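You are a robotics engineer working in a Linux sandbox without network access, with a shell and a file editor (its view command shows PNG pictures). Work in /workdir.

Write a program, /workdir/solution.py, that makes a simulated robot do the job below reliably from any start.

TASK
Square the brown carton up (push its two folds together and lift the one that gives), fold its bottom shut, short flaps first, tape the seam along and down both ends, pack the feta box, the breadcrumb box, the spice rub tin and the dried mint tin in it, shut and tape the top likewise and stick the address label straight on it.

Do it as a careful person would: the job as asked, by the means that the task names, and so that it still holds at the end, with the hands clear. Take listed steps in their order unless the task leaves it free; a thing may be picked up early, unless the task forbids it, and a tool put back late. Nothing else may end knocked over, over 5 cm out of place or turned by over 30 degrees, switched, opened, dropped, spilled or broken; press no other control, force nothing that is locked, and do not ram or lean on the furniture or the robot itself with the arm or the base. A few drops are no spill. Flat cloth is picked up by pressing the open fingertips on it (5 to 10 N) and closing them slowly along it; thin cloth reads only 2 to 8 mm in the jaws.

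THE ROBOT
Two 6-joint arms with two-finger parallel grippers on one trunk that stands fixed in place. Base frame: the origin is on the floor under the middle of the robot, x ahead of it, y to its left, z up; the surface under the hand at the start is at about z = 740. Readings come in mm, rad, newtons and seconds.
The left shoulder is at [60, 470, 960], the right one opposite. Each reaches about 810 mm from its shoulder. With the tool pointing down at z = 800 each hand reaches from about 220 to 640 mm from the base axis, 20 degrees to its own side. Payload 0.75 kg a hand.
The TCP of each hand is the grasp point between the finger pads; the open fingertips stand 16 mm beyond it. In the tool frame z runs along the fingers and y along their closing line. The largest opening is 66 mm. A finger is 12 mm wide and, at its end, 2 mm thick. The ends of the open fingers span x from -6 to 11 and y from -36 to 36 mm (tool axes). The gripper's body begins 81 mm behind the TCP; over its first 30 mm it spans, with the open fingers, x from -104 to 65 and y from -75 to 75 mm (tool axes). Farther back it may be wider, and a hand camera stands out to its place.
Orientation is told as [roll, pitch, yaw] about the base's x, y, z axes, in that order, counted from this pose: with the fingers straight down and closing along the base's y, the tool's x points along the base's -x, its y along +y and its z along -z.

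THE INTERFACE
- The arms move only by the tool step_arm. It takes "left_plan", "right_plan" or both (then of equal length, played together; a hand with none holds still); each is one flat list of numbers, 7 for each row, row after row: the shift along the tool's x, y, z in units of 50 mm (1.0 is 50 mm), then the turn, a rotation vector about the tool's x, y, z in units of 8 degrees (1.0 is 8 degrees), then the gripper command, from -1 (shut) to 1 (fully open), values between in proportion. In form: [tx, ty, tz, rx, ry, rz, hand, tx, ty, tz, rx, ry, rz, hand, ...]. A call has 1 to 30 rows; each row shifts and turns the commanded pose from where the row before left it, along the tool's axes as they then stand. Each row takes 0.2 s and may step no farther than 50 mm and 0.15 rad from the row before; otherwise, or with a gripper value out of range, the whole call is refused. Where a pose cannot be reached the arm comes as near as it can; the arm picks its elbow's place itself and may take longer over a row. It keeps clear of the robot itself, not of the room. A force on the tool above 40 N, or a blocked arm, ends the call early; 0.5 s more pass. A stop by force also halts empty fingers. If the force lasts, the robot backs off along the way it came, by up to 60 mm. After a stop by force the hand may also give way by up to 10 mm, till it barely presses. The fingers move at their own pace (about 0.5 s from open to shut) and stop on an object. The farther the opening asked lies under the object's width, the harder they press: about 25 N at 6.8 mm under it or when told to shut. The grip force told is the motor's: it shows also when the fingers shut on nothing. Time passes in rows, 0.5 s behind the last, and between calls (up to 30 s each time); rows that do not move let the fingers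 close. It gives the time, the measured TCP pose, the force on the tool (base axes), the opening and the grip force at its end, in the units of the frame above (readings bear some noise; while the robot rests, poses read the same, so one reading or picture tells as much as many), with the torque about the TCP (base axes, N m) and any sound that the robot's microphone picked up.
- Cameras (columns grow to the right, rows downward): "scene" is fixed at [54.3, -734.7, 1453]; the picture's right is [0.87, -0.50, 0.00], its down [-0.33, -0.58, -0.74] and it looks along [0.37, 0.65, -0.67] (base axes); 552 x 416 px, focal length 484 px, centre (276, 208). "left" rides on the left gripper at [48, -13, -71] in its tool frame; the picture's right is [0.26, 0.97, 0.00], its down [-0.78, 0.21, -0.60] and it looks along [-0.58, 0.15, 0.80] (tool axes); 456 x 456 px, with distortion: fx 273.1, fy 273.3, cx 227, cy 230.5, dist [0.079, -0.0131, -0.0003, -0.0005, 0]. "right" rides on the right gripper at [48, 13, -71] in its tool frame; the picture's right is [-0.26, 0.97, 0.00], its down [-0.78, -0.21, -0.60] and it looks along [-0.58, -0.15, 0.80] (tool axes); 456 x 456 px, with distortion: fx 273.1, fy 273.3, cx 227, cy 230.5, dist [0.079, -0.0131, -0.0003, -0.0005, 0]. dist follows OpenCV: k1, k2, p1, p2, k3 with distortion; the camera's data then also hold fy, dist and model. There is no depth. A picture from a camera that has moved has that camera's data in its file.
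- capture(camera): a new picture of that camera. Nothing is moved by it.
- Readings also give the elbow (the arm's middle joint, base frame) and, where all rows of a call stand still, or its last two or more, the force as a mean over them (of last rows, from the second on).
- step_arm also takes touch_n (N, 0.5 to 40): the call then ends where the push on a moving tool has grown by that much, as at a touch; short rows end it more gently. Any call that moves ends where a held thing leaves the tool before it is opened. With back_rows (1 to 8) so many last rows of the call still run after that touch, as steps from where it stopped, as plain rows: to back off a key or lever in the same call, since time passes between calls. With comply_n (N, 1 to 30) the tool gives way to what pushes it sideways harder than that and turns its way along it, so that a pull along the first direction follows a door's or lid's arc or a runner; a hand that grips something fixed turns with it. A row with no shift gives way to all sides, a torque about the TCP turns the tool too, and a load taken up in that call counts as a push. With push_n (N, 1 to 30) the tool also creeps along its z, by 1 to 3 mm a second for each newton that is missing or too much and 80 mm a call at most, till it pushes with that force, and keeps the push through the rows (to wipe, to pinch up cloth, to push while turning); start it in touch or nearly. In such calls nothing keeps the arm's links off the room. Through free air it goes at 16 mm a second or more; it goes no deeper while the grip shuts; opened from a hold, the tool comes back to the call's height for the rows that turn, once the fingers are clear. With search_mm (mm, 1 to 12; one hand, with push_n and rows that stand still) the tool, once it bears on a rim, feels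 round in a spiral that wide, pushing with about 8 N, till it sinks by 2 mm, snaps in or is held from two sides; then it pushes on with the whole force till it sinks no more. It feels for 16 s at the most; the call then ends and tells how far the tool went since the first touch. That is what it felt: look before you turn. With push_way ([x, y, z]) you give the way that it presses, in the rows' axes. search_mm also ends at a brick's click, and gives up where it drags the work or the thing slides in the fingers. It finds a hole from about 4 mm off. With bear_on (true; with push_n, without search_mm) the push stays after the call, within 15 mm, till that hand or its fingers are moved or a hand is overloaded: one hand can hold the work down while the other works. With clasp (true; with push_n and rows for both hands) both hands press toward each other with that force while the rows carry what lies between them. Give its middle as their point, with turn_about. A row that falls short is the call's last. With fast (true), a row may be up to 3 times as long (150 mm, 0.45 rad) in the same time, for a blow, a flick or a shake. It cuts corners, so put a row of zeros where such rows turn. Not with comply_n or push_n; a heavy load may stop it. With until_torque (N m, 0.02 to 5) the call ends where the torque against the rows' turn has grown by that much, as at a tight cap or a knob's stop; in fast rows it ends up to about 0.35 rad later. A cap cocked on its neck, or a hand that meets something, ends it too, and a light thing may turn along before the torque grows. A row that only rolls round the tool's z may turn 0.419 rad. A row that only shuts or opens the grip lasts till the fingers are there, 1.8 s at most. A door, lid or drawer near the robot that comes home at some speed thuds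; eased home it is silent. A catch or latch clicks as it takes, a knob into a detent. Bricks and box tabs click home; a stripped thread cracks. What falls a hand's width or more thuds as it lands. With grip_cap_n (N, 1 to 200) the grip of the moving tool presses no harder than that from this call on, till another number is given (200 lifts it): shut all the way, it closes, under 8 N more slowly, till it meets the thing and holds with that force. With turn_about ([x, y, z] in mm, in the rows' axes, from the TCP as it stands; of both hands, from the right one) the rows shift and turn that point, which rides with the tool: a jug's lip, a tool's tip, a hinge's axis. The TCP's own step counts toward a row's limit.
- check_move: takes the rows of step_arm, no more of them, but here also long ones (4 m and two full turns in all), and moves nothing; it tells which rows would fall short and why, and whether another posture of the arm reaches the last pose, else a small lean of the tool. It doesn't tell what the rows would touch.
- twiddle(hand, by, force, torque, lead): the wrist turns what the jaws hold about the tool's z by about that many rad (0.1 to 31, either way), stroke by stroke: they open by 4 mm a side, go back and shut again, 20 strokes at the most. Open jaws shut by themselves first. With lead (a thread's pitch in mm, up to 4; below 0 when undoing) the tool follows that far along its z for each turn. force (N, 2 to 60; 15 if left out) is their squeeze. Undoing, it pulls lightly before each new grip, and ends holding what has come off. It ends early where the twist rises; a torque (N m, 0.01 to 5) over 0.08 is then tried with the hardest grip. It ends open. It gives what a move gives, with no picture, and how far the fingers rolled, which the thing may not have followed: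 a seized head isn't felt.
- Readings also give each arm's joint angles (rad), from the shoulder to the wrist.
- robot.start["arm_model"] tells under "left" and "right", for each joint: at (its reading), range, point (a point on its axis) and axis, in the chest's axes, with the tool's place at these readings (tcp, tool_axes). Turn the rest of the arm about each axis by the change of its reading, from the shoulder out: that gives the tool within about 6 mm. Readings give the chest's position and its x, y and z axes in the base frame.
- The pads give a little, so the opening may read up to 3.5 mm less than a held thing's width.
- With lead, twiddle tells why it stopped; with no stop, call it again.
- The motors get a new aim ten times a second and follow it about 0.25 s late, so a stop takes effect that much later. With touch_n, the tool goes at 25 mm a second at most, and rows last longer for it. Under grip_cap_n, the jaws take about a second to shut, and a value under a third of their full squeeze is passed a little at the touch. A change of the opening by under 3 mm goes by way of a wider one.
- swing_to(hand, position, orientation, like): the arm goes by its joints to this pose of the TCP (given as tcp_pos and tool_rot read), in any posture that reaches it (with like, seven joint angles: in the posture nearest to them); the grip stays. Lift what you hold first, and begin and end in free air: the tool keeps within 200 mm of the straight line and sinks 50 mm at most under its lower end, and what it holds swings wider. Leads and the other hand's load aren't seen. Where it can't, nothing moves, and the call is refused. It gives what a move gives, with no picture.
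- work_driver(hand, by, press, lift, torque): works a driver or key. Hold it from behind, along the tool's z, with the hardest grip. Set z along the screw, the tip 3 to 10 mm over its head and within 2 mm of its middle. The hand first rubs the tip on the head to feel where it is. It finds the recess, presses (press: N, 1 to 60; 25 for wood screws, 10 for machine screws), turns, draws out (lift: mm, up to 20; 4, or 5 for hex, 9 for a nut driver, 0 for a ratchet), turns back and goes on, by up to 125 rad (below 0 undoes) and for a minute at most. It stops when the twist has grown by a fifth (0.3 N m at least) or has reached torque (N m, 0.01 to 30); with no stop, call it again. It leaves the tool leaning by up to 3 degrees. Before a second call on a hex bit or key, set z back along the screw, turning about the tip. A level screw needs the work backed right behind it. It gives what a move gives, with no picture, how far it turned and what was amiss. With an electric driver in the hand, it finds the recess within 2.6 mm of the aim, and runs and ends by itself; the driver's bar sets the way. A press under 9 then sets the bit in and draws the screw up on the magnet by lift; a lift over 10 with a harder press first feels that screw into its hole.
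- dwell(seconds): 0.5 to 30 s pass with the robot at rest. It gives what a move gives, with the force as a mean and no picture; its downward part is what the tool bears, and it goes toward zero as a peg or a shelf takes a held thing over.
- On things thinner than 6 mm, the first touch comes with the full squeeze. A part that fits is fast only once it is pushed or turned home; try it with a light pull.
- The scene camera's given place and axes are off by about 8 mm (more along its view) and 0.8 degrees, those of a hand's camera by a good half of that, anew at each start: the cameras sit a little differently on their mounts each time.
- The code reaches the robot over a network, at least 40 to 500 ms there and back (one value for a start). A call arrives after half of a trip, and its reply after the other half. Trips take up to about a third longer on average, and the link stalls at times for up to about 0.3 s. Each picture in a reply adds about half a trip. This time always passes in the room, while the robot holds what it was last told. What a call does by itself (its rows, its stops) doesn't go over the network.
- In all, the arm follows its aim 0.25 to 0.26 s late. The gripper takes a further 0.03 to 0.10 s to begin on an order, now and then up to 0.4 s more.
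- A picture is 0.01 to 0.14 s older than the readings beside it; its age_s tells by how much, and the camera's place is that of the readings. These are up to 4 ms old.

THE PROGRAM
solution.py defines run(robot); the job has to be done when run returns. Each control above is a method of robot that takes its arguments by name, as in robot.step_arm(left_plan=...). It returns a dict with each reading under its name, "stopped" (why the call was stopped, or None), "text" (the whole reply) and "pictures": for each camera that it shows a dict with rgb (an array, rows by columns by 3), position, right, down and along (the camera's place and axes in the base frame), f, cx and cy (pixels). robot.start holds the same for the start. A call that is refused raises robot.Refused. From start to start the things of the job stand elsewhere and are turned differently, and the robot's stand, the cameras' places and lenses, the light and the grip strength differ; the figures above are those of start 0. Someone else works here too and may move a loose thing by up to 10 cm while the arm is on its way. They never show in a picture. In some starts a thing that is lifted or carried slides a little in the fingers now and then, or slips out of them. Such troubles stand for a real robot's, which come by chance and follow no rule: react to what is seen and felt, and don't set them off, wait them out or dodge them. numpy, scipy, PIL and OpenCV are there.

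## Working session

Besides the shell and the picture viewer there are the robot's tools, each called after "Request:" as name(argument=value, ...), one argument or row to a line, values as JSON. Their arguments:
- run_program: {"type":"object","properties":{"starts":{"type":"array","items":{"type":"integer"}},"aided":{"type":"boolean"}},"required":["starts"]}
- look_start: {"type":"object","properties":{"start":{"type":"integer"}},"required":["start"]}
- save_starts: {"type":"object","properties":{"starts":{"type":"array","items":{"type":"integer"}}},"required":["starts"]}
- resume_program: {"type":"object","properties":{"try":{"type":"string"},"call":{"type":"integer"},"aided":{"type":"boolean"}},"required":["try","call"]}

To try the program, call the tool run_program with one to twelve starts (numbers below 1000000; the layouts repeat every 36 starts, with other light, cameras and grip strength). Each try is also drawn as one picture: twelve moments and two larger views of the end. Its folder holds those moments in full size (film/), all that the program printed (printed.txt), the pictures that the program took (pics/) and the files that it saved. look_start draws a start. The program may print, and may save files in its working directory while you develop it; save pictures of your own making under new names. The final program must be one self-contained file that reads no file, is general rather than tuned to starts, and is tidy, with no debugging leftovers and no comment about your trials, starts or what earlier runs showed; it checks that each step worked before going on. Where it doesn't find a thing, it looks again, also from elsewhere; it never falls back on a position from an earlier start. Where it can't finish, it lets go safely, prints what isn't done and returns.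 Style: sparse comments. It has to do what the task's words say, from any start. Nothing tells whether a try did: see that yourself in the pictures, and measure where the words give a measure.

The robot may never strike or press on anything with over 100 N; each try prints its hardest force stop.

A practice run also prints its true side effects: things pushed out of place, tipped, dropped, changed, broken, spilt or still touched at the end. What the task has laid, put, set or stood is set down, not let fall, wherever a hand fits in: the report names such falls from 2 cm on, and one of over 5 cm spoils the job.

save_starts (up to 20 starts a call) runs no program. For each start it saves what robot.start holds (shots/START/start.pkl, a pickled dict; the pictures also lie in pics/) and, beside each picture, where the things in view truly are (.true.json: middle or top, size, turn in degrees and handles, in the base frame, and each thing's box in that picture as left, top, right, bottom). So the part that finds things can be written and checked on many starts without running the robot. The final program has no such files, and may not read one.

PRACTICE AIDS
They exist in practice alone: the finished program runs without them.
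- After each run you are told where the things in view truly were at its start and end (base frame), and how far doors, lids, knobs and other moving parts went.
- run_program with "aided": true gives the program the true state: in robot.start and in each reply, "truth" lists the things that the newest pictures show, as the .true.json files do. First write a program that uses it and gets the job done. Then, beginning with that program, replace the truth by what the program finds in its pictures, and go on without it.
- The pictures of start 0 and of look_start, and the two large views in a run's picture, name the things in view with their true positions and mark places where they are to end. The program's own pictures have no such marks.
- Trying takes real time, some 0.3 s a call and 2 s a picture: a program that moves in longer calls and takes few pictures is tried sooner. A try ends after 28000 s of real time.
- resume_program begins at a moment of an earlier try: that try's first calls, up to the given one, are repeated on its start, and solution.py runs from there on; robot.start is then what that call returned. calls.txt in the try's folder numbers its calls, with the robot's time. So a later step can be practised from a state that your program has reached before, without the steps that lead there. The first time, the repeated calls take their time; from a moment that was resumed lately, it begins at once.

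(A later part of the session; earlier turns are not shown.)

```bash
cd /workdir; cat src/base.py src/cam.py src/body.py src/rig.py
```

```text
import collections
import functools
import math
import numpy as np
import cv2
from scipy.spatial.transform import Rotation as Rot
from scipy.ndimage import map_coordinates
from scipy.optimize import least_squares

A = np.array
TABLE = 740.0
DOWN = np.diag([-1.0, 1.0, -1.0])
EX, EY, EZ = np.eye(3)
TIP = A([-1.5, 0.0, 15.5])
SIDE = {'left': -1.0, 'right': 1.0}
Q_LO = A([-3.054, -1.815, 0.2, -3.054, -1.832, -3.054])
Q_HI = A([3.054, 1.221, 3.106, 3.054, 2.199, 3.054])
UPPER, BEND, FORE, HAND = math.hypot(300, 60), math.atan2(60, 300), 300.0, 199.8


def unit(v):
    v = np.asarray(v, float)
    return v / (np.linalg.norm(v) + 1e-12)


def rot(axis, deg):
    return cv2.Rodrigues(unit(axis) * math.radians(deg))[0]


def rotvec(R):
    return Rot.from_matrix(R).as_rotvec()


def from_rotvec(v):
    return cv2.Rodrigues(np.asarray(v, float))[0]


def tool_axes(z, y=None, x=None):
    z = unit(z)
    if y is None:
        y = np.cross(z, x)
    y = unit(np.asarray(y, float) - z * np.dot(y, z))
    return np.column_stack([np.cross(y, z), y, z])


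def heading(deg):
    return A([math.cos(math.radians(deg)), math.sin(math.radians(deg)), 0.0])


def bearing(v):
    return math.degrees(math.atan2(v[1], v[0]))


def lean(deg, toward, roll=0.0):
    """Tool axes with the fingers leaning from straight down toward a level direction, the camera below."""
    z = -EZ * math.cos(math.radians(deg)) + toward * math.sin(math.radians(deg))
    return tool_axes(z, y=np.cross(EZ, toward)) @ rot(EZ, roll)


def _ry(a):
    c, s = math.cos(a), math.sin(a)
    return A([[c, 0, s], [0, 1, 0], [-s, 0, c]])


def _rz(a):
    c, s = math.cos(a), math.sin(a)
    return A([[c, -s, 0], [s, c, 0], [0, 0, 1]])


def shoulder(hand):
    return A([60.0, -470.0 * SIDE[hand], 960.0])


def chain(hand, q):
    """TCP, tool axes, joint points and joint axes."""
    s, S = SIDE[hand], shoulder(hand)
    R1 = _rz(s * q[0])
    E = S + R1 @ _ry(q[1] + BEND) @ EZ * UPPER
    R3 = R1 @ _ry(q[1] + q[2])
    W = E + R3[:, 2] * FORE
    R4 = R3 @ _rz(s * q[3])
    R5 = R4 @ _ry(q[4])
    R = R5 @ _rz(s * q[5])
    axes = A([s * EZ, R1[:, 1], R1[:, 1], s * R3[:, 2], R4[:, 1], s * R5[:, 2]])
    return W + R[:, 2] * HAND, R, A([S, S, E, W, W, W]), axes


def postures(hand, p, R):
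    """All joint sets for a pose, whatever the limits."""
    s = SIDE[hand]
    w = p - R[:, 2] * HAND - shoulder(hand)
    d = np.linalg.norm(w)
    c = (d * d - UPPER ** 2 - FORE ** 2) / (2 * UPPER * FORE)
    if abs(c) > 1:
        return []
    e = math.acos(c)
    head = math.atan2(w[1], w[0])
    q1 = math.atan2(math.hypot(w[0], w[1]), w[2]) - math.atan2(FORE * math.sin(e), UPPER + FORE * c) - BEND
    M = (_rz(head) @ _ry(q1 + e + BEND)).T @ R
    b = math.acos(max(-1.0, min(1.0, M[2, 2])))
    return [A([s * head, q1, e + BEND, s * math.atan2(k * M[1, 2], k * M[0, 2]), k * b,
               s * math.atan2(k * M[2, 1], -k * M[2, 0])]) for k in (1, -1)]


def slack(q):
    return float(min((q - Q_LO).min(), (Q_HI - q).min()))


def ik(hand, p, R, near=None):
    qs = [q for q in postures(hand, p, R) if slack(q) > 0]
    if not qs:
        return None
    return qs[0] if near is None else min(qs, key=lambda q: np.abs(q - near).sum())
class View:
    """A picture with its camera; R holds the picture's right, down and along as columns."""

    def __init__(self, pic):
        self.rgb = np.ascontiguousarray(pic['rgb'])
        self.p = A(pic['position'], float)
        u, _, vt = np.linalg.svd(np.column_stack([pic['right'], pic['down'], pic['along']]))
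        self.R = u @ vt
        self.f = A([pic['f'], pic.get('fy', pic['f'])], float)
        self.c = A([pic['cx'], pic['cy']], float)
        self.dist = A(pic.get('dist', np.zeros(5)), float)
        self.h, self.w = self.rgb.shape[:2]

    def project(self, P, p=None, R=None):
        X = (np.asarray(P, float) - (self.p if p is None else p)) @ (self.R if R is None else R)
        z = np.maximum(X[..., 2], 1.0)
        x, y = X[..., 0] / z, X[..., 1] / z
        k1, k2, p1, p2, _ = self.dist
        r2 = np.minimum(x * x + y * y, 3.0)
        k = 1 + k1 * r2 + k2 * r2 * r2
        return np.stack([x * k + 2 * p1 * x * y + p2 * (r2 + 2 * x * x),
                         y * k + p1 * (r2 + 2 * y * y) + 2 * p2 * x * y], -1) * self.f + self.c

    def rays(self, uv):
        n = (np.asarray(uv, float).reshape(-1, 2) - self.c) / self.f
        n = cv2.undistortPoints(n.reshape(-1, 1, 2), np.eye(3), self.dist).reshape(-1, 2)
        return np.column_stack([n, np.ones(len(n))]) @ self.R.T

    def on_level(self, uv, z):
        d = self.rays(uv)
        return self.p + d * ((z - self.p[2]) / np.minimum(d[:, 2], -1e-3))[:, None]

    def sample(self, image, P):
        """The image's values where the points lie; 0 outside the picture."""
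        P = np.asarray(P, float)
        uv = self.project(P.reshape(-1, 3))
        uv[(P.reshape(-1, 3) - self.p) @ self.R[:, 2] < 15] = -9
        values = [map_coordinates(layer, uv.T[::-1], order=1) for layer in np.atleast_3d(image).transpose(2, 0, 1)]
        return np.stack(values, -1).reshape(P.shape[:-1] + image.shape[2:])
class Box:
    def __init__(self, centre, axes, size):
        self.centre, self.axes, self.half = A(centre, float), axes, A(size, float) / 2

    def distance(self, points):
        d = np.abs((points - self.centre) @ self.axes) - self.half
        return np.linalg.norm(np.maximum(d, 0), axis=-1) + np.minimum(d.max(-1), 0)

    def moved(self, p, R):
        return Box(p + R @ self.centre, R @ self.axes, self.half * 2)

    def edges(self, step=14.0):
        lines = [np.linspace(-h, h, 2 + int(2 * h / step)) for h in self.half]
        grid = np.stack(np.meshgrid(*lines), -1).reshape(-1, 3)
        return self.centre + grid[(np.abs(grid) > self.half - 1e-6).sum(1) >= 2] @ self.axes.T


def span(x, y, z):
    ends = A([x, y, z], float)
    return Box(ends.mean(1), np.eye(3), np.abs(ends[:, 1] - ends[:, 0]))


@functools.lru_cache(None)
def hand_shape(hand, opening):
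    """The hand as boxes in the tool's axes, and points on them."""
    s, g = SIDE[hand], opening / 2
    boxes = [span((-24, 24), (-75, 75), (-100, -73)), span((-38, 15), (-22, 22), (-133, -100)),
             span((-110, -62), (-22, 22), (-138, -96)), span((-62, -38), (-10, 10), (-133, -117)),
             span((24, 62), (5 * s, 21 * s), (-92, -65)), span((-36, 36), (-36, 36), (-230, -133))]
    for k in (-1, 1):
        boxes += [span(x, (k * g, k * (g + thick)), z) for x, thick, z in (
            ((-2, 10), 4, (5, 15.5)), ((-6, 13), 9, (-7, 5)), ((-14, 16), 15, (-20, -7)),
            ((-22, 22), 20, (-35, -20)), ((-26, 27), 23, (-73, -35)))]
    return boxes, np.vstack([box.edges() for box in boxes])


def arm_shape(arm, q, grip):
    """Hand and forearm as boxes in the base frame, and points on them."""
    p, R, joints, axes = chain(arm.hand, q)
    boxes, points = hand_shape(arm.hand, round(33 * (grip + 1)))
    fore = Box((joints[2] + joints[3]) / 2 + arm.stand, tool_axes(axes[3], y=axes[1]), (60, 60, FORE + 40))
    return [box.moved(p + arm.stand, R) for box in boxes] + [fore], np.vstack([p + arm.stand + np.vstack([points, arm.held]) @ R.T, fore.edges(25)])


def clearance(points, boxes):
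    least = 200.0
    for box in boxes:
        near = points[np.abs(points - box.centre).max(1) < np.linalg.norm(box.half) + least]
        if len(near):
            least = min(least, float(box.distance(near).min()))
    return least
class Failed(Exception):
    pass


class Stopped(Failed):
    """A move ended early: by force, by a blocked arm, or because the load left the hand."""


# Degrees a joint trails its aim: per N m of weight, for friction, for friction per N m, and per N m of push.
SAG = A([0, 0.193, 0.064, 0.575, 0.047, 0])
DRAG = A([0.15, 0.49, 0.108, 0.066, 0.197, 0.18])
DRAG_LOAD = A([0, 0.082, 0.077, 0.267, 0.2, 0])
YIELD = A([0.36, 0.25, 0.22, 0.58, 0.6, 0])
ROW_TURN = math.radians(8)
SLACK = np.zeros(3)
PARKED = np.radians([15, -8, 92, 0, 96, 15])
Stop = collections.namedtuple('Stop', 'p R grip push', defaults=(None, SLACK))


def at(point, R, grip=None, push=SLACK, tip=TIP):
    """The stop that has the fingertips at the point, pushing with so many newtons."""
    return Stop(A(point, float) - R @ tip, R, grip, push)


def interpolate(last, groups, speed, turn):
    """Even steps through groups of stops that are reached together."""
    for group in groups:
        group = [b if b.grip is not None else b._replace(grip=a.grip) for a, b in zip(last, (Stop(*g) for g in group))]
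        steps = [(b.p - a.p, rotvec(a.R.T @ b.R), b.push - a.push) for a, b in zip(last, group)]
        need = max(max(np.linalg.norm(d) / speed, math.degrees(np.linalg.norm(v)) / turn, np.linalg.norm(f) / 5) for d, v, f in steps)
        n = max(1, math.ceil(need - 1e-3))
        for t in np.arange(1, n + 1) / n:
            yield [Stop(a.p + d * t, a.R @ from_rotvec(v * t), b.grip, a.push + f * t) for a, b, (d, v, f) in zip(last, group, steps)]
        last = group


def told_pose(reply, hand):
    return A(reply[hand + '_tcp_pos'], float), Rot.from_euler('xyz', reply[hand + '_tool_rot']).as_matrix() @ DOWN


class Arm:
    """Joint angles here are true ones: the readings plus the calibrated offsets."""

    def __init__(self, hand, reply):
        self.hand = hand
        self.offset, self.mount, self.stand = np.zeros(6), np.zeros(6), np.zeros(3)
        self.way, self.trim = np.zeros(6), np.zeros(6)
        self.grip, self.push = 1.0, SLACK
        self.unload()
        self.read(reply)
        self.aim = told_pose(reply, hand)
        self.goal = self.q

    def halt(self, reply):
        self.aim, self.goal, self.push = told_pose(reply, self.hand), self.q, SLACK

    def unload(self):
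        self.load, self.held, self.tip = None, np.zeros((0, 3)), TIP

    def read(self, reply):
        self.reading = np.delete(A(reply[self.hand + '_joint angles'], float), 2)
        self.force = A(reply[self.hand + '_contact_force'], float)
        self.opening = reply[self.hand + '_opening']

    @property
    def q(self):
        return self.reading + self.offset

    def place(self, q):
        p, R = chain(self.hand, q)[:2]
        return p + self.stand, R

    @property
    def pose(self):
        return self.place(self.q)

    @property
    def target(self):
        return self.place(self.goal)

    def solve(self, p, R, near=None):
        near = self.goal if near is None else near
        qs = [q for q in postures(self.hand, p - self.stand, R) if slack(q - self.offset) > 0]
        return min(qs, key=lambda q: np.abs(q - near).sum()) if qs else None

    def lead(self, q):
        p, R, P, axes = chain(self.hand, q)
        masses = [((P[1] + P[2]) / 2, 0.8, 2), ((P[2] + P[3]) / 2, 0.9, 3), (P[3] + R[:, 2] * 80, 0.9, 6)]
        if self.load is not None:
            masses.append((p + R @ self.load[1], self.load[0], 6))
        g = np.zeros(6)
        for c, m, n in masses:
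            r = c - P[:n]
            g[:n] += 0.00981 * m * (r[:, 1] * axes[:n, 0] - r[:, 0] * axes[:n, 1])
        push = np.cross(axes, p + R @ self.tip - P) @ self.push / 1000
        return np.radians(SAG * g + YIELD * push + self.way * (DRAG + DRAG_LOAD * np.abs(g)))

    def row(self, q, grip, push):
        step = q - self.goal
        self.way = np.clip(self.way + step / 0.001, -1, 1)
        self.trim *= np.exp(-np.abs(step).max() / 0.5)
        self.goal, self.grip, self.push = q, grip, push
        p, R = chain(self.hand, q - self.offset + self.lead(q) + self.trim)[:2]
        p0, R0 = self.aim
        shift, turn = R0.T @ (p - p0), rotvec(R0.T @ R)
        k = min(1.0, 49.0 / (np.linalg.norm(shift) + 1e-9), 0.147 / (np.linalg.norm(turn) + 1e-9))
        self.aim = p0 + R0 @ shift * k, R0 @ from_rotvec(turn * k)
        return [*(shift * k / 50), *(turn * k / ROW_TURN), grip]

    def wait(self, rows=1):
        return [(self.goal, self.grip, self.push)] * rows

    def here(self):
        return Stop(*self.target, self.grip, self.push)

    def line(self, stops, speed=25.0, turn=6.0):
        """Rows (joints, grip, push) through the stops, at mm and degrees a row."""
        return self.rows([stop for stop, in interpolate([self.here()], [[s] for s in stops], speed, turn)])

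    def rows(self, stops):
        q, rows = self.goal, []
        for stop in stops:
            q, last = self.solve(stop.p, stop.R, q), q
            if q is None or np.abs(q - last).max() > 0.7:
                raise Failed(f'the {self.hand} arm cannot reach {np.round(stop.p)}')
            rows.append((q, stop.grip, stop.push))
        return rows

    def ease(self, q):
        """Degrees to spare before a joint's stop, a stretched elbow or a straight wrist."""
        return math.degrees(min(slack(q - self.offset), q[2] - 0.4, abs(q[4]) - 0.08))

    def follow(self, stops, start=None):
        """The easiest way through the stops, as its ease and its joint sets."""
        first = Stop(*stops[0])
        path = [first] + [s for s, in interpolate([first], [[s] for s in stops[1:]], 45, 12)]
        best = -99.0, None
        for q in postures(self.hand, first.p - self.stand, first.R) if start is None else [start]:
            qs = [q]
            for stop in path:
                q = self.solve(stop.p, stop.R, q)
                if q is None or np.abs(q - qs[-1]).max() > 0.9:
                    break
                qs.append(q)
            else:
                ease = min(map(self.ease, qs[1:]))
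                if ease > best[0]:
                    best = ease, [(q, stop.grip) for q, stop in zip(qs[1:], path)]
        return best

    def swing(self, stations, speed=36.0, grip=None):
        """Rows that go by the joints through the given postures."""
        q, rows = self.goal, []
        for q1 in stations:
            poses = [chain(self.hand, q + (q1 - q) * t)[:2] for t in np.linspace(0, 1, 7)]
            need = max(max(np.linalg.norm(a[0] - b[0]) / speed, np.linalg.norm(rotvec(a[1].T @ b[1])) / (speed / 290))
                       for a, b in zip(poses, poses[1:]))
            n = max(1, math.ceil(max(6 * need, np.abs(q1 - q).max() / 0.16)))
            rows += [(q + (q1 - q) * t, self.grip if grip is None else grip, SLACK) for t in np.arange(1, n + 1) / n]
            q = q1
        return rows

    def camera(self, shot):
        """True place and axes of the hand camera for a shot (joint readings, told place, told axes)."""
        reading, place, axes = shot
        p0, R0 = chain(self.hand, reading)[:2]
        p, R = self.place(reading + self.offset)
        return p + R @ (R0.T @ (place - p0) + self.mount[:3]), R @ from_rotvec(self.mount[3:]) @ R0.T @ axes


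class Rig:
    def __init__(self, robot):
        self.robot = robot
        self.left, self.right = Arm('left', robot.start), Arm('right', robot.start)
        self.arms = {'left': self.left, 'right': self.right}
        self.reply = robot.start
        self.world, self.heard = {}, []

    def call(self, name, **args):
        reply = getattr(self.robot, name)(**args)
        self.heard += str(reply.get('heard', '')).replace(',', ' ').split()
        if 'left_tcp_pos' in reply:
            self.reply = reply
            for arm in self.arms.values():
                arm.read(reply)
        return reply

    def play(self, plans, rest=0):
        """Runs {arm: rows} together."""
        n = max(len(rows) for rows in plans.values()) + rest
        for start in range(0, n, 30):
            args = {}
            for arm, rows in plans.items():
                part = [rows[min(i, len(rows) - 1)] for i in range(start, min(start + 30, n))]
                args[arm.hand + '_plan'] = [float(x) for row in part for x in arm.row(*row)]
            stopped = self.call('step_arm', **args)['stopped']
            if stopped:
                for arm in self.arms.values():
                    arm.halt(self.reply)
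                raise Stopped(stopped)
            if any(arm.load and arm.opening < 12 for arm in plans):
                raise Stopped('the load has left the hand')

    def swing_to(self, arm, q):
        """A move through free air that also fixes where the robot's aim lies."""
        arm.way, arm.trim, arm.goal, arm.push = np.sign(q - arm.goal), np.zeros(6), q, SLACK
        told = q - arm.offset + arm.lead(q)
        arm.aim = p, R = chain(arm.hand, told)[:2]
        self.call('swing_to', hand=arm.hand, position=p.tolist(), like=np.insert(told, 2, 0).tolist(),
                  orientation=Rot.from_matrix(R @ DOWN).as_euler('xyz').tolist())

    def go(self, arm, *points, speed=25.0, turn=6.0, rest=0):
        self.play({arm: arm.line(points, speed, turn)}, rest)

    def both(self, pairs, speed=25.0, turn=6.0, rest=0):
        """Takes the hands together through pairs of stops (left, right)."""
        left, right = zip(*interpolate([self.left.here(), self.right.here()], pairs, speed, turn))
        self.play({self.left: self.left.rows(left), self.right: self.right.rows(right)}, rest)

    def room(self, arm, way, but=()):
        """Least clearance along a way of (joints, grip) from the table, the things and the other arm."""
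        other = self.right if arm is self.left else self.left
        boxes = [box for name, parts in self.world.items() if name not in but for box in parts]
        if 'arm' not in but:
            boxes += arm_shape(other, other.goal, other.grip)[0]
        points = np.vstack([arm_shape(arm, q, arm.grip if grip is None else grip)[1] for q, grip, *_ in way])
        return min(clearance(points, boxes), 1e3 if 'table' in but else points[:, 2].min() - TABLE)

    def rate(self, arm, stops, but, floor=-99.0):
        """The lesser of ease and room along the stops, and the posture to begin in."""
        ease, way = arm.follow(stops)
        return (min(ease, self.room(arm, way, but)), way[0][0]) if way and ease > floor else (-99.0, None)

    def choose(self, arm, options, but=('carton', 'table', 'arm'), enough=12.0):
        """The first of the {option: stops} with ease and room to spare, else the best; and its first posture."""
        best = -99.0, None, None
        for option, stops in options.items():
            score, q = self.rate(arm, stops, but, best[0])
            if score > best[0]:
                best = score, option, q
            if best[0] >= enough:
                break
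        self.chose = best[:2]
        if best[0] < -6:
            raise Failed(f'the {arm.hand} arm finds no room to work')
        return best[1:]

    def routes(self, arm, q):
        """Lists of postures that lead to q, the plainest first."""
        def raised(q, by):
            p, R = arm.place(q)
            inward = unit((shoulder(arm.hand) - p) * [1, 1, 0])
            ups = (arm.solve(p + EZ * by + inward * k, R, q) for k in (0, 40, 90))
            return [up for up in ups if by and up is not None and np.abs(up - q).max() < 1.2][:1]

        for a, b, parked in ((0, 0, 0), (0, 90, 0), (90, 0, 0), (90, 90, 0), (180, 180, 0), (0, 0, 1), (120, 120, 1)):
            yield raised(arm.goal, a) + [PARKED] * parked + raised(q, b) + [q]
        dice = np.random.default_rng(0)
        for k in range(70):
            via = arm.goal + (q - arm.goal) * dice.random(6) + dice.normal([0, -0.35, 0, 0, 0, 0], [0.1, 0.2, 0.25, 0.2, 0.3, 0.2])
            yield raised(arm.goal, 60 * (k % 3)) + [np.clip(via, Q_LO + 0.15, Q_HI - 0.15)] + raised(q, 70 * (k % 2)) + [q]

    def travel(self, arm, q, grip=None, speed=36.0, but=()):
        """Goes to a posture by the joints, over whatever is in the way."""
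        grip = arm.grip if grip is None else grip
        if np.abs(q - arm.goal).max() < 1e-4 and grip == arm.grip:
            return
        need = min(25.0, self.room(arm, [(arm.goal, arm.grip), (q, grip)], but) - 3)
        best = -1e3, None
        for route in self.routes(arm, q):
            rows = arm.swing(route, speed, grip)
            best = max(best, (self.room(arm, rows[::2], but), rows), key=lambda pair: pair[0])
            if best[0] >= need:
                break
        if best[0] < min(need, 0) - 5:
            raise Failed(f'the {arm.hand} arm finds no free way')
        self.play({arm: best[1]})
        if np.abs(arm.q - q).max() > 0.3:
            self.swing_to(arm, q)

    def settle(self, *arms, tolerance=1.2):
        """Trims the aim until the free hands stand where they should."""
        for _ in range(3):
            off = [a for a in arms if np.linalg.norm(a.pose[0] - a.target[0]) > tolerance]
            if not off:
                return
            for arm in off:
                miss = arm.goal - arm.q
                back = (miss * arm.way < 0) & (np.abs(miss) > 0.0015)
                arm.trim += np.where(back, 0.3, 1.0) * miss
                arm.way = np.where(back, np.sign(miss), arm.way)
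            self.play({arm: arm.wait() for arm in off})

    def fingers(self, arm, opening, rest=1):
        self.play({arm: [(arm.goal, grip_for(opening), arm.push)]}, rest)

    def look(self, arm):
        view = View(self.call('capture', camera=arm.hand)['pictures'][arm.hand])
        view.arm, view.shot = arm, (arm.reading, view.p, view.R)
        view.p, view.R = arm.camera(view.shot)
        return view


def grip_for(opening):
    return float(np.clip(opening / 33.0 - 1, -1, 1))


def camera_frame(hand):
    s = SIDE[hand]
    right = unit([-0.26 * s, 0.97, 0])
    along = A([-0.58, -0.15 * s, 0.80])
    along = unit(along - right * (along @ right))
    return A([48.0, 13.0 * s, -71.0]), np.column_stack([right, np.cross(along, right), along])


def gaze(hand, eye, target, ahead):
    """Tool pose with the camera at eye, looking at target, the picture's bottom toward ahead."""
    place, axes = camera_frame(hand)
    along = unit(A(target, float) - A(eye, float))
    right = unit(np.cross(A(ahead, float), along))
    R = np.column_stack([right, np.cross(along, right), along]) @ axes.T
    return A(eye, float) - R @ place, R
```

```bash
cd /workdir; cat src/dev.py hdr.py exp25.py dry.py lg.py mkck.py
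```

```text
import pickle, time, os, sys, traceback
np.set_printoptions(suppress=True, linewidth=170, precision=2)
class DevRig(Rig):
    def __init__(s, robot, resume=None):
        Rig.__init__(s, robot); s.n = 0; s.log = []; s.views = []; s.mem = {}; s.truth = {}
        s.note(robot.start)
        if resume:
            st = pickle.load(open(resume, 'rb'))
            s.truth.update(st.get('truth', {})); s.n = st['n']; s.mem = st['mem']; s.world = {k: [Box(*b) for b in v] for k, v in st.get('world', {}).items()}
            for h in SIDE: s.arms[h].__dict__.update(st[h])
    def note(s, o):
        for t in o.get('truth') or []: s.truth[t['name']] = t
    def call(s, name, **kw):
        s.n += 1
        o = Rig.call(s, name, **kw); s.note(o)
        s.log.append((s.n, name, kw, {k: v for k, v in o.items() if k != 'pictures'}, {h: dict(a.__dict__) for h, a in s.arms.items()}))
        if o.get('stopped'): print(s.n, 'STOP', o['stopped'][:200])
        for k in o:
            if 'sound' in k or 'heard' in k: print(s.n, 'SOUND', o[k])
        return o
    obstacles = {}; checks = False
    def play(s, plans, rest=0):
        if s.checks:
            n = max(map(len, plans.values())); worst = {}
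            for i in sorted({*range(0, n, 2), n-1}):
                S = {}
                for a in s.arms.values():
                    q, g = plans[a][min(i, len(plans[a])-1)][:2] if a in plans else (a.goal, a.grip); S[a.hand] = arm_shape(a, q, g)
                    if a not in plans: continue
                    D = {k: clearance(S[a.hand][1], b) for k, b in s.world.items() if k != 'carton'}; D['table'] = S[a.hand][1][:, 2].min()-TABLE
                    D['lim'] = math.degrees(slack(q))*1.5; D['reach'] = 605-np.linalg.norm(chain(a.hand, q)[2][3]-shoulder(a.hand)); D['sing'] = abs(math.degrees(q[4]))
                    for k, d in D.items(): worst[a.hand[0]+':'+k] = min(worst.get(a.hand[0]+':'+k, (1e3, 0)), (round(d), i))
                worst['hands'] = min(worst.get('hands', (1e3, 0)), (round(clearance(S['left'][1], S['right'][0])), i))
            W = [f'{k}={d}@{i}' for k, (d, i) in worst.items() if d < 10]
            if W: print('CHK', s.n+1, f'n={n}', sys._getframe(2).f_code.co_name, *W, file=sys.stderr)
        return Rig.play(s, plans, rest)
    def choose(s, arm, options, *a, **k):
        try: return Rig.choose(s, arm, options, *a, **k)
        finally:
            if s.checks: print('PICK', sys._getframe(1).f_code.co_name, arm.hand, round(s.chose[0]), s.chose[1], file=sys.stderr)
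    def furnish(s, T):
        s.obstacles = {n.split()[0]: [Box(t['centre'], rot(EZ, t['yaw']), t['size'])] for n, t in T.items() if 'size' in t and 'centre' in t and 'carton' not in n and 'gun' not in n}
        t = T.get('red tape gun')
        if t: s.obstacles['gun'] = [b.moved(A(t['centre'], float), rot(EZ, t['yaw'])) for b in (span((-18, 89), (-43, 63), (-29, 29)), span((-153, -18), (-27, -6), (-17, 17)), span((89, 153), (-60, 0), (-29, 29)))]
    def look(s, arm):
        v = Rig.look(s, arm); s.keep(v, arm.hand); return v
    def keep(s, v, cam):
        s.views.append(dict(n=s.n, cam=cam, view={k: x for k, x in v.__dict__.items() if k != 'arm'}, truth=s.log[-1][3].get('truth'), arms={h: dict(a.__dict__) for h, a in s.arms.items()}))
    def scene(s):
        v = View(s.call('capture', camera='scene')['pictures']['scene']); s.keep(v, 'scene'); return v
    def mark(s, tag):
        pickle.dump(dict(n=s.n, mem=s.mem, truth=s.truth, world={k: [(b.centre, b.axes, b.half*2) for b in v] for k, v in s.world.items()}, **{h: a.__dict__ for h, a in s.arms.items()}), open(f'ck_{tag}.pkl', 'wb')); print('MARK', tag, s.n)
    def show(s, tag='', *arms):
        for a in arms or s.arms.values():
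            p, R = a.pose; g, G = a.target
            print(s.n, tag, a.hand[0], p.round(0), 'err', (p-g).round(1), np.degrees(rotvec(R @ G.T)).round(1), 'F', a.force.round(0), 'op', a.opening)
    def angles(s, tag=''):
        T = {t['name']: t for t in s.log[-1][3].get('truth') or []}
        c = T.get('brown carton')
        print(s.n, tag, (c['centre'], c['yaw'], c['tilt']) if c else '-', ' '.join(''.join(w[:2] if i == 0 else w[0] for i, w in enumerate(n.split()[2:]))+f"={t['now']:.0f}" for n, t in sorted(T.items()) if 'now' in t))
    def save(s):
        pickle.dump(dict(log=s.log, views=s.views), open('log.pkl', 'wb'))
def run(robot):
    rig = DevRig(robot, globals().get('RESUME'))
    try: experiment(rig)
    except Exception: traceback.print_exc(file=sys.stdout, limit=-3)
    finally: rig.save()
def teller(rig):
    L,Rr=rig.left,rig.right
    def tell(tag,look=None):
        rig.look(look) if look else rig.scene()
        TT={t['name']:t for t in rig.log[-1][3]['truth']}; T={n[13:]:t for n,t in TT.items() if 'brown carton' in n}; g=TT.get('red tape gun'); p,R=Rr.pose
        w=rig.mem.get('side','bottom'); pose=true_box(rig)
        print(rig.n,tag,*[f"{n[0]}={t['now']:.0f}" for n,t in sorted(T.items()) if 'now' in t and w in n],*[f"W={t['now']:.0f}" for n,t in T.items() if n=='left wall'],pose and (pose[0].round(),round(pose[1],1)),'e',(L.pose[0]-L.target[0]).round(0),(Rr.pose[0]-Rr.target[0]).round(0),*([(GUN_GRIP@R.T@(A(c)-p)+HOLD).round() for c in (g['centre'],g['handles'][0])] if g and Rr.grip<0 and np.linalg.norm(g['centre']-p)<100 else []))
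    return tell
def true_box(rig):
    T={t['name'][13:]:t for t in rig.log[-1][3].get('truth') or [] if 'brown carton' in t['name']}
    for a,b in (('left','right'),('front','back')):
        for w in ('bottom','top'):
            if f'{a} {w} flap' in T and f'{b} {w} flap' in T:
                p,q=A(T[f'{a} {w} flap']['pivot']),A(T[f'{b} {w} flap']['pivot']); return (p+q)[:2]/2,(bearing(q-p)-(a=='front')*90+135)%180-135
def world_from_truth(rig):
    T=rig.mem['T']
    rig.world={n.split()[0]:[Box(t['centre'],rot(EZ,t['yaw']),t['size'])] for n,t in T.items() if 'size' in t and 'centre' in t and 'carton' not in n and 'gun' not in n}
    t=T['red tape gun']; gun=A(t['centre']),rot(EZ,t['yaw']); rig.world['gun']=[b.moved(*gun) for b in GUN_SHAPE]; return gun
def placed(rig,box):
    p=true_box(rig)
    return box if rig.checks or not p else Carton(p[0],p[1],box.side)
def now(rig,name):
    t=rig.truth.get('brown carton '+name); return t['now'] if t else None
def need(rig,ok,what=''):
    if not rig.checks and not ok: raise Failed('experiment aborted '+what)
def keep(rig,box,tag):
    rig.mem['box']=(box.centre,box.turn,box.side); rig.mark(tag)
def true_gun_error(rig,tp):
    g=rig.truth['red tape gun']; p,R=rig.right.pose; c,h=[tp.grip@R.T@(A(x)-p)+tp.hold for x in (g['centre'],g['handles'][0])]
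    d=math.degrees(math.atan2(h[2]-c[2],93)); return c[2]-141*math.sin(math.radians(d)),d,c
def gun_teller(rig,tp,box):
    L,Rr=rig.left,rig.right
    def t2(tag,look=None):
        if rig.checks: return
        rig.look(look) if look else rig.scene()
        c0=rig.truth['brown carton']; p,R=Rr.pose; r=p+R@tp.grip.T@(ROLLER-tp.hold); s,dr,gc=true_gun_error(rig,tp); g=rig.truth['red tape gun']
        c,h=[(A(x)-box.at(0,0,LID))@box.axes for x in (g['centre'],g['handles'][0])]; G=box.axes.T@R@tp.grip.T
        d=c-h; a=math.atan2(d[0],-d[2])-math.atan2(16.5,93); te=math.atan2(G[0,0],-G[2,0])
        X=A([math.sin(a),0,-math.cos(a)]); Y=A([math.cos(a),0,math.sin(a)]); tr=c+141*X-47.5*Y; tr[1]=c[1]+d[1]*141/93
        print(rig.n,tag,c0['centre'][:2],c0['yaw'],'roller',tr.round(),'tilt',round(math.degrees(a)),'tw',round(math.degrees(a-te),1),'yaw',g['yaw'],g['tilt'],'c',gc.round(),'op',Rr.opening,'e',((p-Rr.target[0])@box.axes).round(),'F',(Rr.force@box.axes).round(),(L.force@box.axes).round())
    return t2
def heard(rig,word,since):
    return any(word in str(e[3].get('heard','')) for e in rig.log if e[0]>since)
def true_gun(rig):
    t=rig.truth.get('red tape gun') or rig.mem['T']['red tape gun']; return Gun(t['centre'],t['yaw'])
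def true_items(rig):
    I=[Item('feta box','blue',(85,52,36)),Item('breadcrumb box','yellow',(90,50,40)),Item('spice rub tin','red',(54,54,38)),Item('dried mint tin','green',(50,50,42))]
    for it in I:
        t=rig.truth.get(it.name) or rig.mem['T'][it.name]; it.foot=A(t['centre'])-EZ*it.size[2]/2; it.turn=t['yaw']+(90 if t['size'][0]<t['size'][1] else 0)
        rig.world.pop(it.name.split()[0],None); rig.world[it.name]=it.boxes()
    return I
def where(rig,box,name):
    t=rig.truth[name]; return ((A(t['centre'])-box.centre)@box.axes).round(),round((t['yaw']-box.turn)%180),t['tilt']
def same_state(rig):
    if rig.checks: return
    old=dict(rig.truth); rig.scene(); new={t['name']:t for t in rig.log[-1][3]['truth']}
    bad=[n for n,t in new.items() if n in old and 'centre' in t and np.linalg.norm(A(t['centre'])-old[n]['centre'])>9]
    need(rig,not bad,f'replay differs: {bad}')
RESUME='/workdir/runs/040_start25/ck_held.pkl'
FAKES={'gun_error':lambda *a:(0,0)}
def experiment(rig):
    global FAKE_OPEN
    L,Rr=rig.left,rig.right; box=Carton(*rig.mem['box']); gun=true_gun(rig); tell=teller(rig)
    take_gun(rig,gun)
    for k in range(3):
        aim_gun(rig,box,gun); start_tape(rig,box,gun); t2=gun_teller(rig,gun,box); go=rig.go
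        def spy(arm,*a,**k):
            go(arm,*a,**k)
            if arm is Rr: t2('')
        rig.go=spy; whole=draw_tape(rig,box,gun); rig.go=go
        withdraw(rig,L,EZ*60-box.e*30); rig.travel(L,PARKED,1.)
        if whole or (rig.checks and k): break
        rig.travel(Rr,Rr.solve(*gun.at(box,155,45,5)[:2]),speed=24); tell('again'); box=placed(rig,box); hold_seam(rig,box)
    need(rig,whole)
    put_gun_back(rig,gun); tell('put'); box=placed(rig,box); keep(rig,box,'taped')
    goal=Carton([415,-225],-50,'top')
    turn_over(rig,box,goal); rig.mem['side']='top'; tell('over'); box=placed(rig,goal); keep(rig,box,'over')
    I=true_items(rig); FAKE_OPEN=51
    spread_long_flaps(rig,box); tell('spread'); box=placed(rig,box); rig.world['carton']=box.shell(SPREAD); keep(rig,box,'spread')
    for it,y,h in zip(I,(-32,-32,49,49),(0,36,0,38)):
        pack(rig,box,it,y,h); tell(it.name,Rr); box=placed(rig,box); print(where(rig,box,it.name))
    rig.scene(); keep(rig,box,'packed')
"""Kinematic dry run of a dev solution.py (from its RESUME checkpoint)."""
import pickle, os, sys, io, contextlib, numpy as np
GG={}; exec(compile(open('/workdir/solution.py').read(),'solution.py','exec'),GG); globals().update({k:v for k,v in GG.items() if not k.startswith('__')})
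ck=GG['RESUME']; n=pickle.load(open(ck,'rb'))['n']; L=pickle.load(open(os.path.dirname(ck)+'/log.pkl','rb'))['log']
last=[e for e in L if e[0]<=n][-1][3]; last=dict(last)
for e in L:
    if e[0]<=n and 'left_tcp_pos' in e[3]: last.update(e[3])
pic=pickle.load(open('/workdir/shots/0/start.pkl','rb'))['pictures']
class Fake:
    start=last; rows=0
    def reply(s):
        o=dict(last); o['stopped']=None; o['heard']='rip, snap'; o['truth']=list(rig.truth.values())
        for h,a in rig.arms.items():
            q=a.goal-a.offset; o[h+'_joint angles']=np.insert(q,2,0).tolist(); p,R=chain(h,q)[:2]
            o[h+'_tcp_pos']=p.tolist(); o[h+'_tool_rot']=Rot.from_matrix(R@DOWN).as_euler('xyz').tolist(); o[h+'_opening']=max(33*(a.grip+1),GG.get('FAKE_OPEN',21) if a.grip<-.99 else 0)
        return o
    def step_arm(s,**k): s.rows+=max(len(v)//7 for n,v in k.items() if n.endswith('plan'))+4; return s.reply()
    def swing_to(s,**k): return s.reply()
    def dwell(s,**k): return s.reply()
    def capture(s,camera): o=s.reply(); o['pictures']={camera:pic[camera]}; return o
os.chdir('/tmp'); robot=Fake(); rig=DevRig(robot,ck); rig.truth={**rig.mem.get('T',{}),**rig.truth}
GG.update(GG.get('FAKES',{})); out=io.StringIO(); rig.checks=True
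try:
    with contextlib.redirect_stdout(out): GG['experiment'](rig)
    print('dry ok',rig.n,'calls',round(robot.rows*.2),'s')
except Exception:
    import traceback; traceback.print_exc(limit=-4,file=sys.stdout); sys.exit(1)
if '-v' in sys.argv: print(out.getvalue())
import sys; from lib import *
log,V,arms=loadrun(sys.argv[1]); lo,hi=int(sys.argv[2]),int(sys.argv[3])
for n,name,kw,o,A_ in log:
    if lo<=n<=hi and 'left_tcp_pos' in o:
        s=f"{n} {name[:4]} {len(kw.get('left_plan',kw.get('right_plan',[])))//7} t={o['time_s']:.0f}"
        for h in SIDE:
            a=mkarm(A_[h]); p,R=a.pose; s+=f" | {(p+R@MID).round()} e{(p-a.target[0]).round()} F{a.force.round()} {a.opening:.0f}"
        print(s.replace('. ',' ').replace('.]',']'),o.get('heard') or '')
import sys; from lib import *
run,n,base=sys.argv[1],int(sys.argv[2]),sys.argv[3]
log,V,arms=loadrun(run); st=pickle.load(open(base,'rb')); e=[e for e in log if e[0]==n][0]
st.update(n=n,**e[4]); 
for k in sys.argv[4:]: st['world'].pop(k,None)
pickle.dump(st,open(rundir(run)+f'/ck_{n}.pkl','wb'))
```

Request:
resume_program(
  try="040_start25",
  call=124,
  aided=true,
)

```text
start 25: the program ran to its end; ended at 495 s after 103 calls; force stops 1, the hardest at 40 N; side effects: kit carton right is still touched; picture: runs/055_start25/film.png
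truly, at the start (base frame, mm): brown carton middle [460.0, -163.0, 742.0], turned -90.0 degrees; feta box middle [443.0, 239.0, 766.0], turned -92.0 degrees; brown carton inside top [415.0, -163.0, 823.0], turned -90.0 degrees; breadcrumb box middle [347.0, 243.0, 768.0], turned -92.0 degrees; spice rub tin middle [439.0, 129.0, 767.0], turned 178.0 degrees; dried mint tin middle [343.0, 133.0, 769.0], turned 178.0 degrees; address label middle [581.0, 60.0, 815.0], turned -90.0 degrees; goods board middle [393.0, 193.0, 744.0], turned 178.0 degrees; brown carton left bottom flap middle [372.0, -128.0, 748.0], turned to 0.0 degrees (shut 90.0, open 0.0); brown carton front bottom flap middle [368.0, -163.0, 742.0], turned to 0.0 degrees (shut 90.0, open 0.0); brown carton left wall middle [459.0, -128.0, 748.0], turned to 2.0 degrees (shut 90.0, open 0.0); label feeder middle [607.0, 60.0, 777.0], turned -90.0 degrees; brown carton back bottom flap middle [369.0, -323.0, 751.0], turned to 0.0 degrees (shut 90.0, open 0.0); brown carton right bottom flap middle [373.0, -358.0, 745.0], turned to -0.0 degrees (shut 90.0, open 0.0); brown carton back wall middle [460.0, -323.0, 751.0], turned to 178.0 degrees (shut 90.0, open 0.0); brown carton left top flap middle [547.0, -127.0, 748.0], turned to 0.0 degrees (shut 90.0, open 0.0)
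truly, at the end (base frame, mm): brown carton middle [474.0, -176.0, 792.0], turned -50.0 degrees; feta box middle [443.0, 239.0, 766.0], turned -92.0 degrees; breadcrumb box middle [347.0, 243.0, 768.0], turned -92.0 degrees; spice rub tin middle [439.0, 129.0, 767.0], turned 178.0 degrees; dried mint tin middle [343.0, 133.0, 769.0], turned 178.0 degrees; address label middle [581.0, 60.0, 815.0], turned -90.0 degrees; brown carton left wall middle [338.0, -140.0, 792.0], turned to 88.7 degrees (shut 90.0, open 0.0); brown carton right wall middle [486.0, -320.0, 792.0], turned to 88.7 degrees (shut 90.0, open 0.0); brown carton right top flap middle [487.0, -320.0, 880.0], turned to -0.0 degrees (shut 90.0, open 0.0); brown carton left top flap middle [338.0, -140.0, 880.0], turned to 0.0 degrees (shut 90.0, open 0.0); brown carton left bottom flap middle [364.0, -170.0, 746.0], turned to 90.0 degrees (shut 90.0, open 0.0); brown carton right bottom flap middle [460.0, -289.0, 746.0], turned to 90.0 degrees (shut 90.0, open 0.0); brown carton back wall middle [350.0, -283.0, 792.0], turned to 91.3 degrees (shut 90.0, open 0.0); brown carton front bottom flap middle [443.0, -202.0, 742.0], turned to 90.2 degrees (shut 90.0, open 0.0); brown carton back bottom flap middle [381.0, -257.0, 742.0], turned to 90.2 degrees (shut 90.0, open 0.0); brown carton front top flap middle [473.0, -177.0, 884.0], turned to 1.2 degrees (shut 90.0, open 0.0)
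truly, parts that move: brown carton left bottom flap turns from 90 (shut) to 0 (open) degrees: 0 at the start, 0 to 91.1 on the way, 90 at the end; brown carton front bottom flap turns from 90 (shut) to 0 (open) degrees: 0 at the start, 0 to 90.4 on the way, 90.2 at the end; brown carton left wall turns from 90 (shut) to 0 (open) degrees: 2 at the start, 2 to 88.8 on the way, 88.7 at the end; brown carton back bottom flap turns from 90 (shut) to 0 (open) degrees: 0 at the start, 0 to 90.4 on the way, 90.2 at the end; brown carton right bottom flap turns from 90 (shut) to 0 (open) degrees: -0 at the start, -0 to 91.4 on the way, 90 at the end; brown carton back wall turns from 90 (shut) to 0 (open) degrees: 178 at the start, 91.3 to 178 on the way, 91.3 at the end; brown carton left top flap turns from 90 (shut) to 0 (open) degrees: 0 at the start, 0 to 0 on the way, 0 at the end; brown carton right wall turns from 90 (shut) to 0 (open) degrees: 88.7 at the start, 88.7 to 88.7 on the way, 88.7 at the end
er [-182.  -22.   50.] tilt 47 tw -4.2 yaw -57.0 88 c [-0.  0.  7.] op 22.7 e [ 0. -2. -2.] F [-0.  0. -9.] [-2.  2. 24.]
172 again b=90 f=90 l=90 r=91 (array([ 410., -232.]), -50.2) e [-2.  0. -5.] [ 1. -1. -4.] [ 6.  1. -3.] [-89. -10.   5.]
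gun error (np.float64(-1.1104651162790697), np.float64(0.7906976744186046))
184 SOUND rip
185 SOUND rip
186  [347.0, -283.0] -50.0 roller [91.  8. 10.] tilt 6 tw 0.4 yaw -19.0 93 c [ 6.  2. -2.] op 21.8 e [-7. -3.  4.] F [ 3.  4. 13.] [ 5. -2. 28.]
187 SOUND rip, rip
188  [347.0, -283.0] -50.0 roller [33. -4. 11.] tilt 17 tw 0.8 yaw -49.0 90 c [5. 2. 1.] op 21.8 e [-3. -6.  3.] F [ 2.  6. 16.] [ 5. -2. 29.]
194 SOUND rip
195  [346.0, -283.0] -50.0 roller [ 0. -4. 13.] tilt 30 tw 7.6 yaw -54.0 87 c [-0.  6.  1.] op 23.3 e [-3. -0. -4.] F [ 5. -4.  7.] [14.  1. 26.]
196 SOUND rip
197  [346.0, -283.0] -50.0 roller [-44.  -4.  12.] tilt 32 tw 7.3 yaw -55.0 85 c [-1.  5.  2.] op 23.3 e [-4.  1. -6.] F [ 5. -4.  5.] [12. -0. 27.]
198 SOUND rip
199  [346.0, -283.0] -50.0 roller [-84.  -9.  12.] tilt 36 tw 7.8 yaw -57.0 83 c [-2.  6.  3.] op 23.5 e [-5. -0. -8.] F [ 6. -4.  4.] [10.  1. 25.]
201  [346.0, -283.0] -50.0 roller [-150.  -20.  -11.] tilt 28 tw -0.5 yaw -61.0 85 c [2. 1. 5.] op 21.6 e [ -9.  -2. -18.] F [ 4. -4. -5.] [ 7.  1. 25.]
204  [346.0, -283.0] -50.0 roller [-130.  -21.  -66.] tilt 73 tw -4.0 yaw -56.0 91 c [ 3. -1.  6.] op 22.7 e [ 4. -1. -5.] F [-6. -3. -0.] [ 5.  0. 25.]
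205 SOUND snap
206  [346.0, -283.0] -50.0 roller [-184.  -25.   52.] tilt 46 tw -5.4 yaw -58.0 88 c [ 1. -1.  7.] op 22.9 e [ 1. -3.  2.] F [ 2. -1. -9.] [ 3. -0. 25.]
219 put b=90 f=90 r=91 (array([ 410., -232.]), -51.4) e [-2. -1. -6.] [ 0.  0. -1.]
MARK taped 219
227 STOP stopped in row 5 (left hand): the force on the tool passed its limit at 40 N (the readings are from after the stop); the commanded pose is now the measured one
Traceback (most recent call last):
  File "solution.py", line 421, in both
    self.play({self.left: self.left.rows(left), self.right: self.right.rows(right)}, rest)
    ~~~~~~~~~^^^^^^^^^^^^^^^^^^^^^^^^^^^^^^^^^^^^^^^^^^^^^^^^^^^^^^^^^^^^^^^^^^^^^^^^^^^^^
  File "solution.py", line 1223, in play
    return Rig.play(s, plans, rest)
           ~~~~~~~~^^^^^^^^^^^^^^^^
  File "solution.py", line 403, in play
    raise Stopped(stopped)
<run_path>.Stopped: stopped in row 5 (left hand): the force on the tool passed its limit at 40 N (the readings are from after the stop); the commanded pose is now the measured one
```

```bash
cd /workdir; cut -c1-220 runs/055_start25/printed.txt | head -70; python3 lg.py 055 214 228
```

```text
gun error (np.float64(-9.383720930232558), np.float64(3.9098837209302326))
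gun error (np.float64(0.4666666666666667), np.float64(-0.725))
143 SOUND rip
144 SOUND rip
145 SOUND rip, rip
146  [347.0, -282.0] -50.0 roller [89.  3. 10.] tilt 6 tw 0.3 yaw -30.0 92 c [ 4.  2. -0.] op 21.8 e [-8. -2.  2.] F [ 4.  5. 12.] [-1.  0. 28.]
147 SOUND rip, rip
148  [347.0, -282.0] -50.0 roller [32. -5. 11.] tilt 17 tw 0.4 yaw -50.0 89 c [3. 1. 1.] op 21.8 e [-2. -6.  2.] F [ 4.  6. 12.] [-0.  0. 30.]
155 SOUND rip, rip
156  [347.0, -282.0] -50.0 roller [-7. -5. 13.] tilt 28 tw 5.6 yaw -55.0 87 c [-2.  5.  2.] op 22.9 e [-2.  0. -4.] F [ 5. -4.  7.] [ 6.  0. 25.]
157 SOUND rip
158  [347.0, -282.0] -50.0 roller [-50.  -5.  12.] tilt 30 tw 5.4 yaw -55.0 86 c [-2.  5.  3.] op 22.9 e [-4.  0. -5.] F [ 5. -3.  5.] [-9. -1. 23.]
159 SOUND rip
160  [347.0, -282.0] -50.0 roller [-89.  -8.  12.] tilt 34 tw 6.0 yaw -56.0 84 c [-2.  5.  3.] op 23.1 e [-5. -2. -6.] F [ 6. -3.  5.] [-8. -1. 23.]
162  [347.0, -282.0] -50.0 roller [-145.  -21.  -12.] tilt 29 tw 0.7 yaw -61.0 85 c [-0.  2.  6.] op 21.8 e [ -8.  -3. -21.] F [ 6. -5. -8.] [-6. -0. 24.]
163 SOUND snap, rip
165  [347.0, -282.0] -50.0 roller [-130.  -23.  -64.] tilt 73 tw -3.5 yaw -55.0 91 c [1. 1. 8.] op 22.5 e [ 4. -1. -6.] F [-6. -1. -1.] [-3.  0. 23.]
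166 SOUND snap
167  [347.0, -283.0] -50.0 roller [-182.  -22.   50.] tilt 47 tw -4.2 yaw -57.0 88 c [-0.  0.  7.] op 22.7 e [ 0. -2. -2.] F [-0.  0. -9.] [-2.  2. 24.]
172 again b=90 f=90 l=90 r=91 (array([ 410., -232.]), -50.2) e [-2.  0. -5.] [ 1. -1. -4.] [ 6.  1. -3.] [-89. -10.   5.]
gun error (np.float64(-1.1104651162790697), np.float64(0.7906976744186046))
184 SOUND rip
185 SOUND rip
186  [347.0, -283.0] -50.0 roller [91.  8. 10.] tilt 6 tw 0.4 yaw -19.0 93 c [ 6.  2. -2.] op 21.8 e [-7. -3.  4.] F [ 3.  4. 13.] [ 5. -2. 28.]
187 SOUND rip, rip
188  [347.0, -283.0] -50.0 roller [33. -4. 11.] tilt 17 tw 0.8 yaw -49.0 90 c [5. 2. 1.] op 21.8 e [-3. -6.  3.] F [ 2.  6. 16.] [ 5. -2. 29.]
194 SOUND rip
195  [346.0, -283.0] -50.0 roller [ 0. -4. 13.] tilt 30 tw 7.6 yaw -54.0 87 c [-0.  6.  1.] op 23.3 e [-3. -0. -4.] F [ 5. -4.  7.] [14.  1. 26.]
196 SOUND rip
197  [346.0, -283.0] -50.0 roller [-44.  -4.  12.] tilt 32 tw 7.3 yaw -55.0 85 c [-1.  5.  2.] op 23.3 e [-4.  1. -6.] F [ 5. -4.  5.] [12. -0. 27.]
198 SOUND rip
199  [346.0, -283.0] -50.0 roller [-84.  -9.  12.] tilt 36 tw 7.8 yaw -57.0 83 c [-2.  6.  3.] op 23.5 e [-5. -0. -8.] F [ 6. -4.  4.] [10.  1. 25.]
201  [346.0, -283.0] -50.0 roller [-150.  -20.  -11.] tilt 28 tw -0.5 yaw -61.0 85 c [2. 1. 5.] op 21.6 e [ -9.  -2. -18.] F [ 4. -4. -5.] [ 7.  1. 25.]
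204  [346.0, -283.0] -50.0 roller [-130.  -21.  -66.] tilt 73 tw -4.0 yaw -56.0 91 c [ 3. -1.  6.] op 22.7 e [ 4. -1. -5.] F [-6. -3. -0.] [ 5.  0. 25.]
205 SOUND snap
206  [346.0, -283.0] -50.0 roller [-184.  -25.   52.] tilt 46 tw -5.4 yaw -58.0 88 c [ 1. -1.  7.] op 22.9 e [ 1. -3.  2.] F [ 2. -1. -9.] [ 3. -0. 25.]
219 put b=90 f=90 r=91 (array([ 410., -232.]), -51.4) e [-2. -1. -6.] [ 0.  0. -1.]
MARK taped 219
227 STOP stopped in row 5 (left hand): the force on the tool passed its limit at 40 N (the readings are from after the stop); the commanded pose is now the measured one
Traceback (most recent call last):
  File "solution.py", line 421, in both
    self.play({self.left: self.left.rows(left), self.right: self.right.rows(right)}, rest)
    ~~~~~~~~~^^^^^^^^^^^^^^^^^^^^^^^^^^^^^^^^^^^^^^^^^^^^^^^^^^^^^^^^^^^^^^^^^^^^^^^^^^^^^
  File "solution.py", line 1223, in play
    return Rig.play(s, plans, rest)
           ~~~~~~~~^^^^^^^^^^^^^^^^
  File "solution.py", line 403, in play
    raise Stopped(stopped)
<run_path>.Stopped: stopped in row 5 (left hand): the force on the tool passed its limit at 40 N (the readings are from after the stop); the commanded pose is now the measured one
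214 step 6 t=458 | [ 359  389 1072] e[-2 -1 -6] F[3 0 0] 66 | [ 414 -587  753] e[ 0 -0  2] F[-8  3 17] 22 
215 step 1 t=459 | [ 359  389 1072] e[-2 -1 -6] F[ 2 -1  0] 66 | [ 416 -587  753] e[ 2 -1  2] F[-6  1  5] 22 
216 step 2 t=461 | [ 359  389 1072] e[-2 -1 -6] F[ 3 -1  1] 66 | [ 416 -587  752] e[ 2 -0  1] F[-2  2  3] 44 
217 step 4 t=462 | [ 359  389 1072] e[-2 -1 -6] F[ 2 -1  1] 66 | [ 416 -589  796] e[ 2 -2  1] F[ 5 -2 -6] 44 
218 step 3 t=464 | [ 359  389 1072] e[-2 -1 -6] F[ 3 -2 -0] 66 | [ 414 -586  850] e[ 0  0 -1] F[-1 -1 -4] 44 
220 step 26 t=470 | [ 317 -116  894] e[-0 -0 -4] F[ 1 -4  3] 0 | [ 415 -588  851] e[ 1 -1  1] F[-0 -1 -3] 44 
221 step 21 t=476 | [ 316 -116  891] e[-2  0 -6] F[ 1 -1  3] 0 | [ 503 -347  897] e[ 0  1 -1] F[-13   0   1] 62 
222 step 3 t=477 | [ 324 -127  840] e[-3  1 -7] F[-3  8  4] 0 | [ 493 -336  847] e[ 0  0 -0] F[ 4 -0  2] 62 
223 step 1 t=478 | [ 328 -127  847] e[ 1  0 -1] F[-1  0 -5] 0 | [ 493 -336  847] e[-0  0 -1] F[ 3 -1  2] 62 
224 step 6 t=480 | [ 336 -140  844] e[-0 -1 -3] F[-19  30   6] 0 | [ 486 -332  848] e[ 2 -7  1] F[ 29 -20  -6] 62 
225 step 30 t=487 | [ 365 -122  939] e[-2 -3 -5] F[-2  8 -5] 0 | [ 460 -342  942] e[ 1 -4 -3] F[ -2 -15   1] 62 
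226 step 25 t=493 | [ 334 -134  817] e[ -4   0 -10] F[-16  23   5] 0 | [ 493 -321  827] e[ 1 -5 -0] F[  2 -16   2] 62 
227 step 12 t=495 | [ 334 -136  815] e[  4 -13  -3] F[-0 -0 -1] 0 | [ 494 -323  820] e[-6  4  3] F[-2 -0 -1] 62 
```

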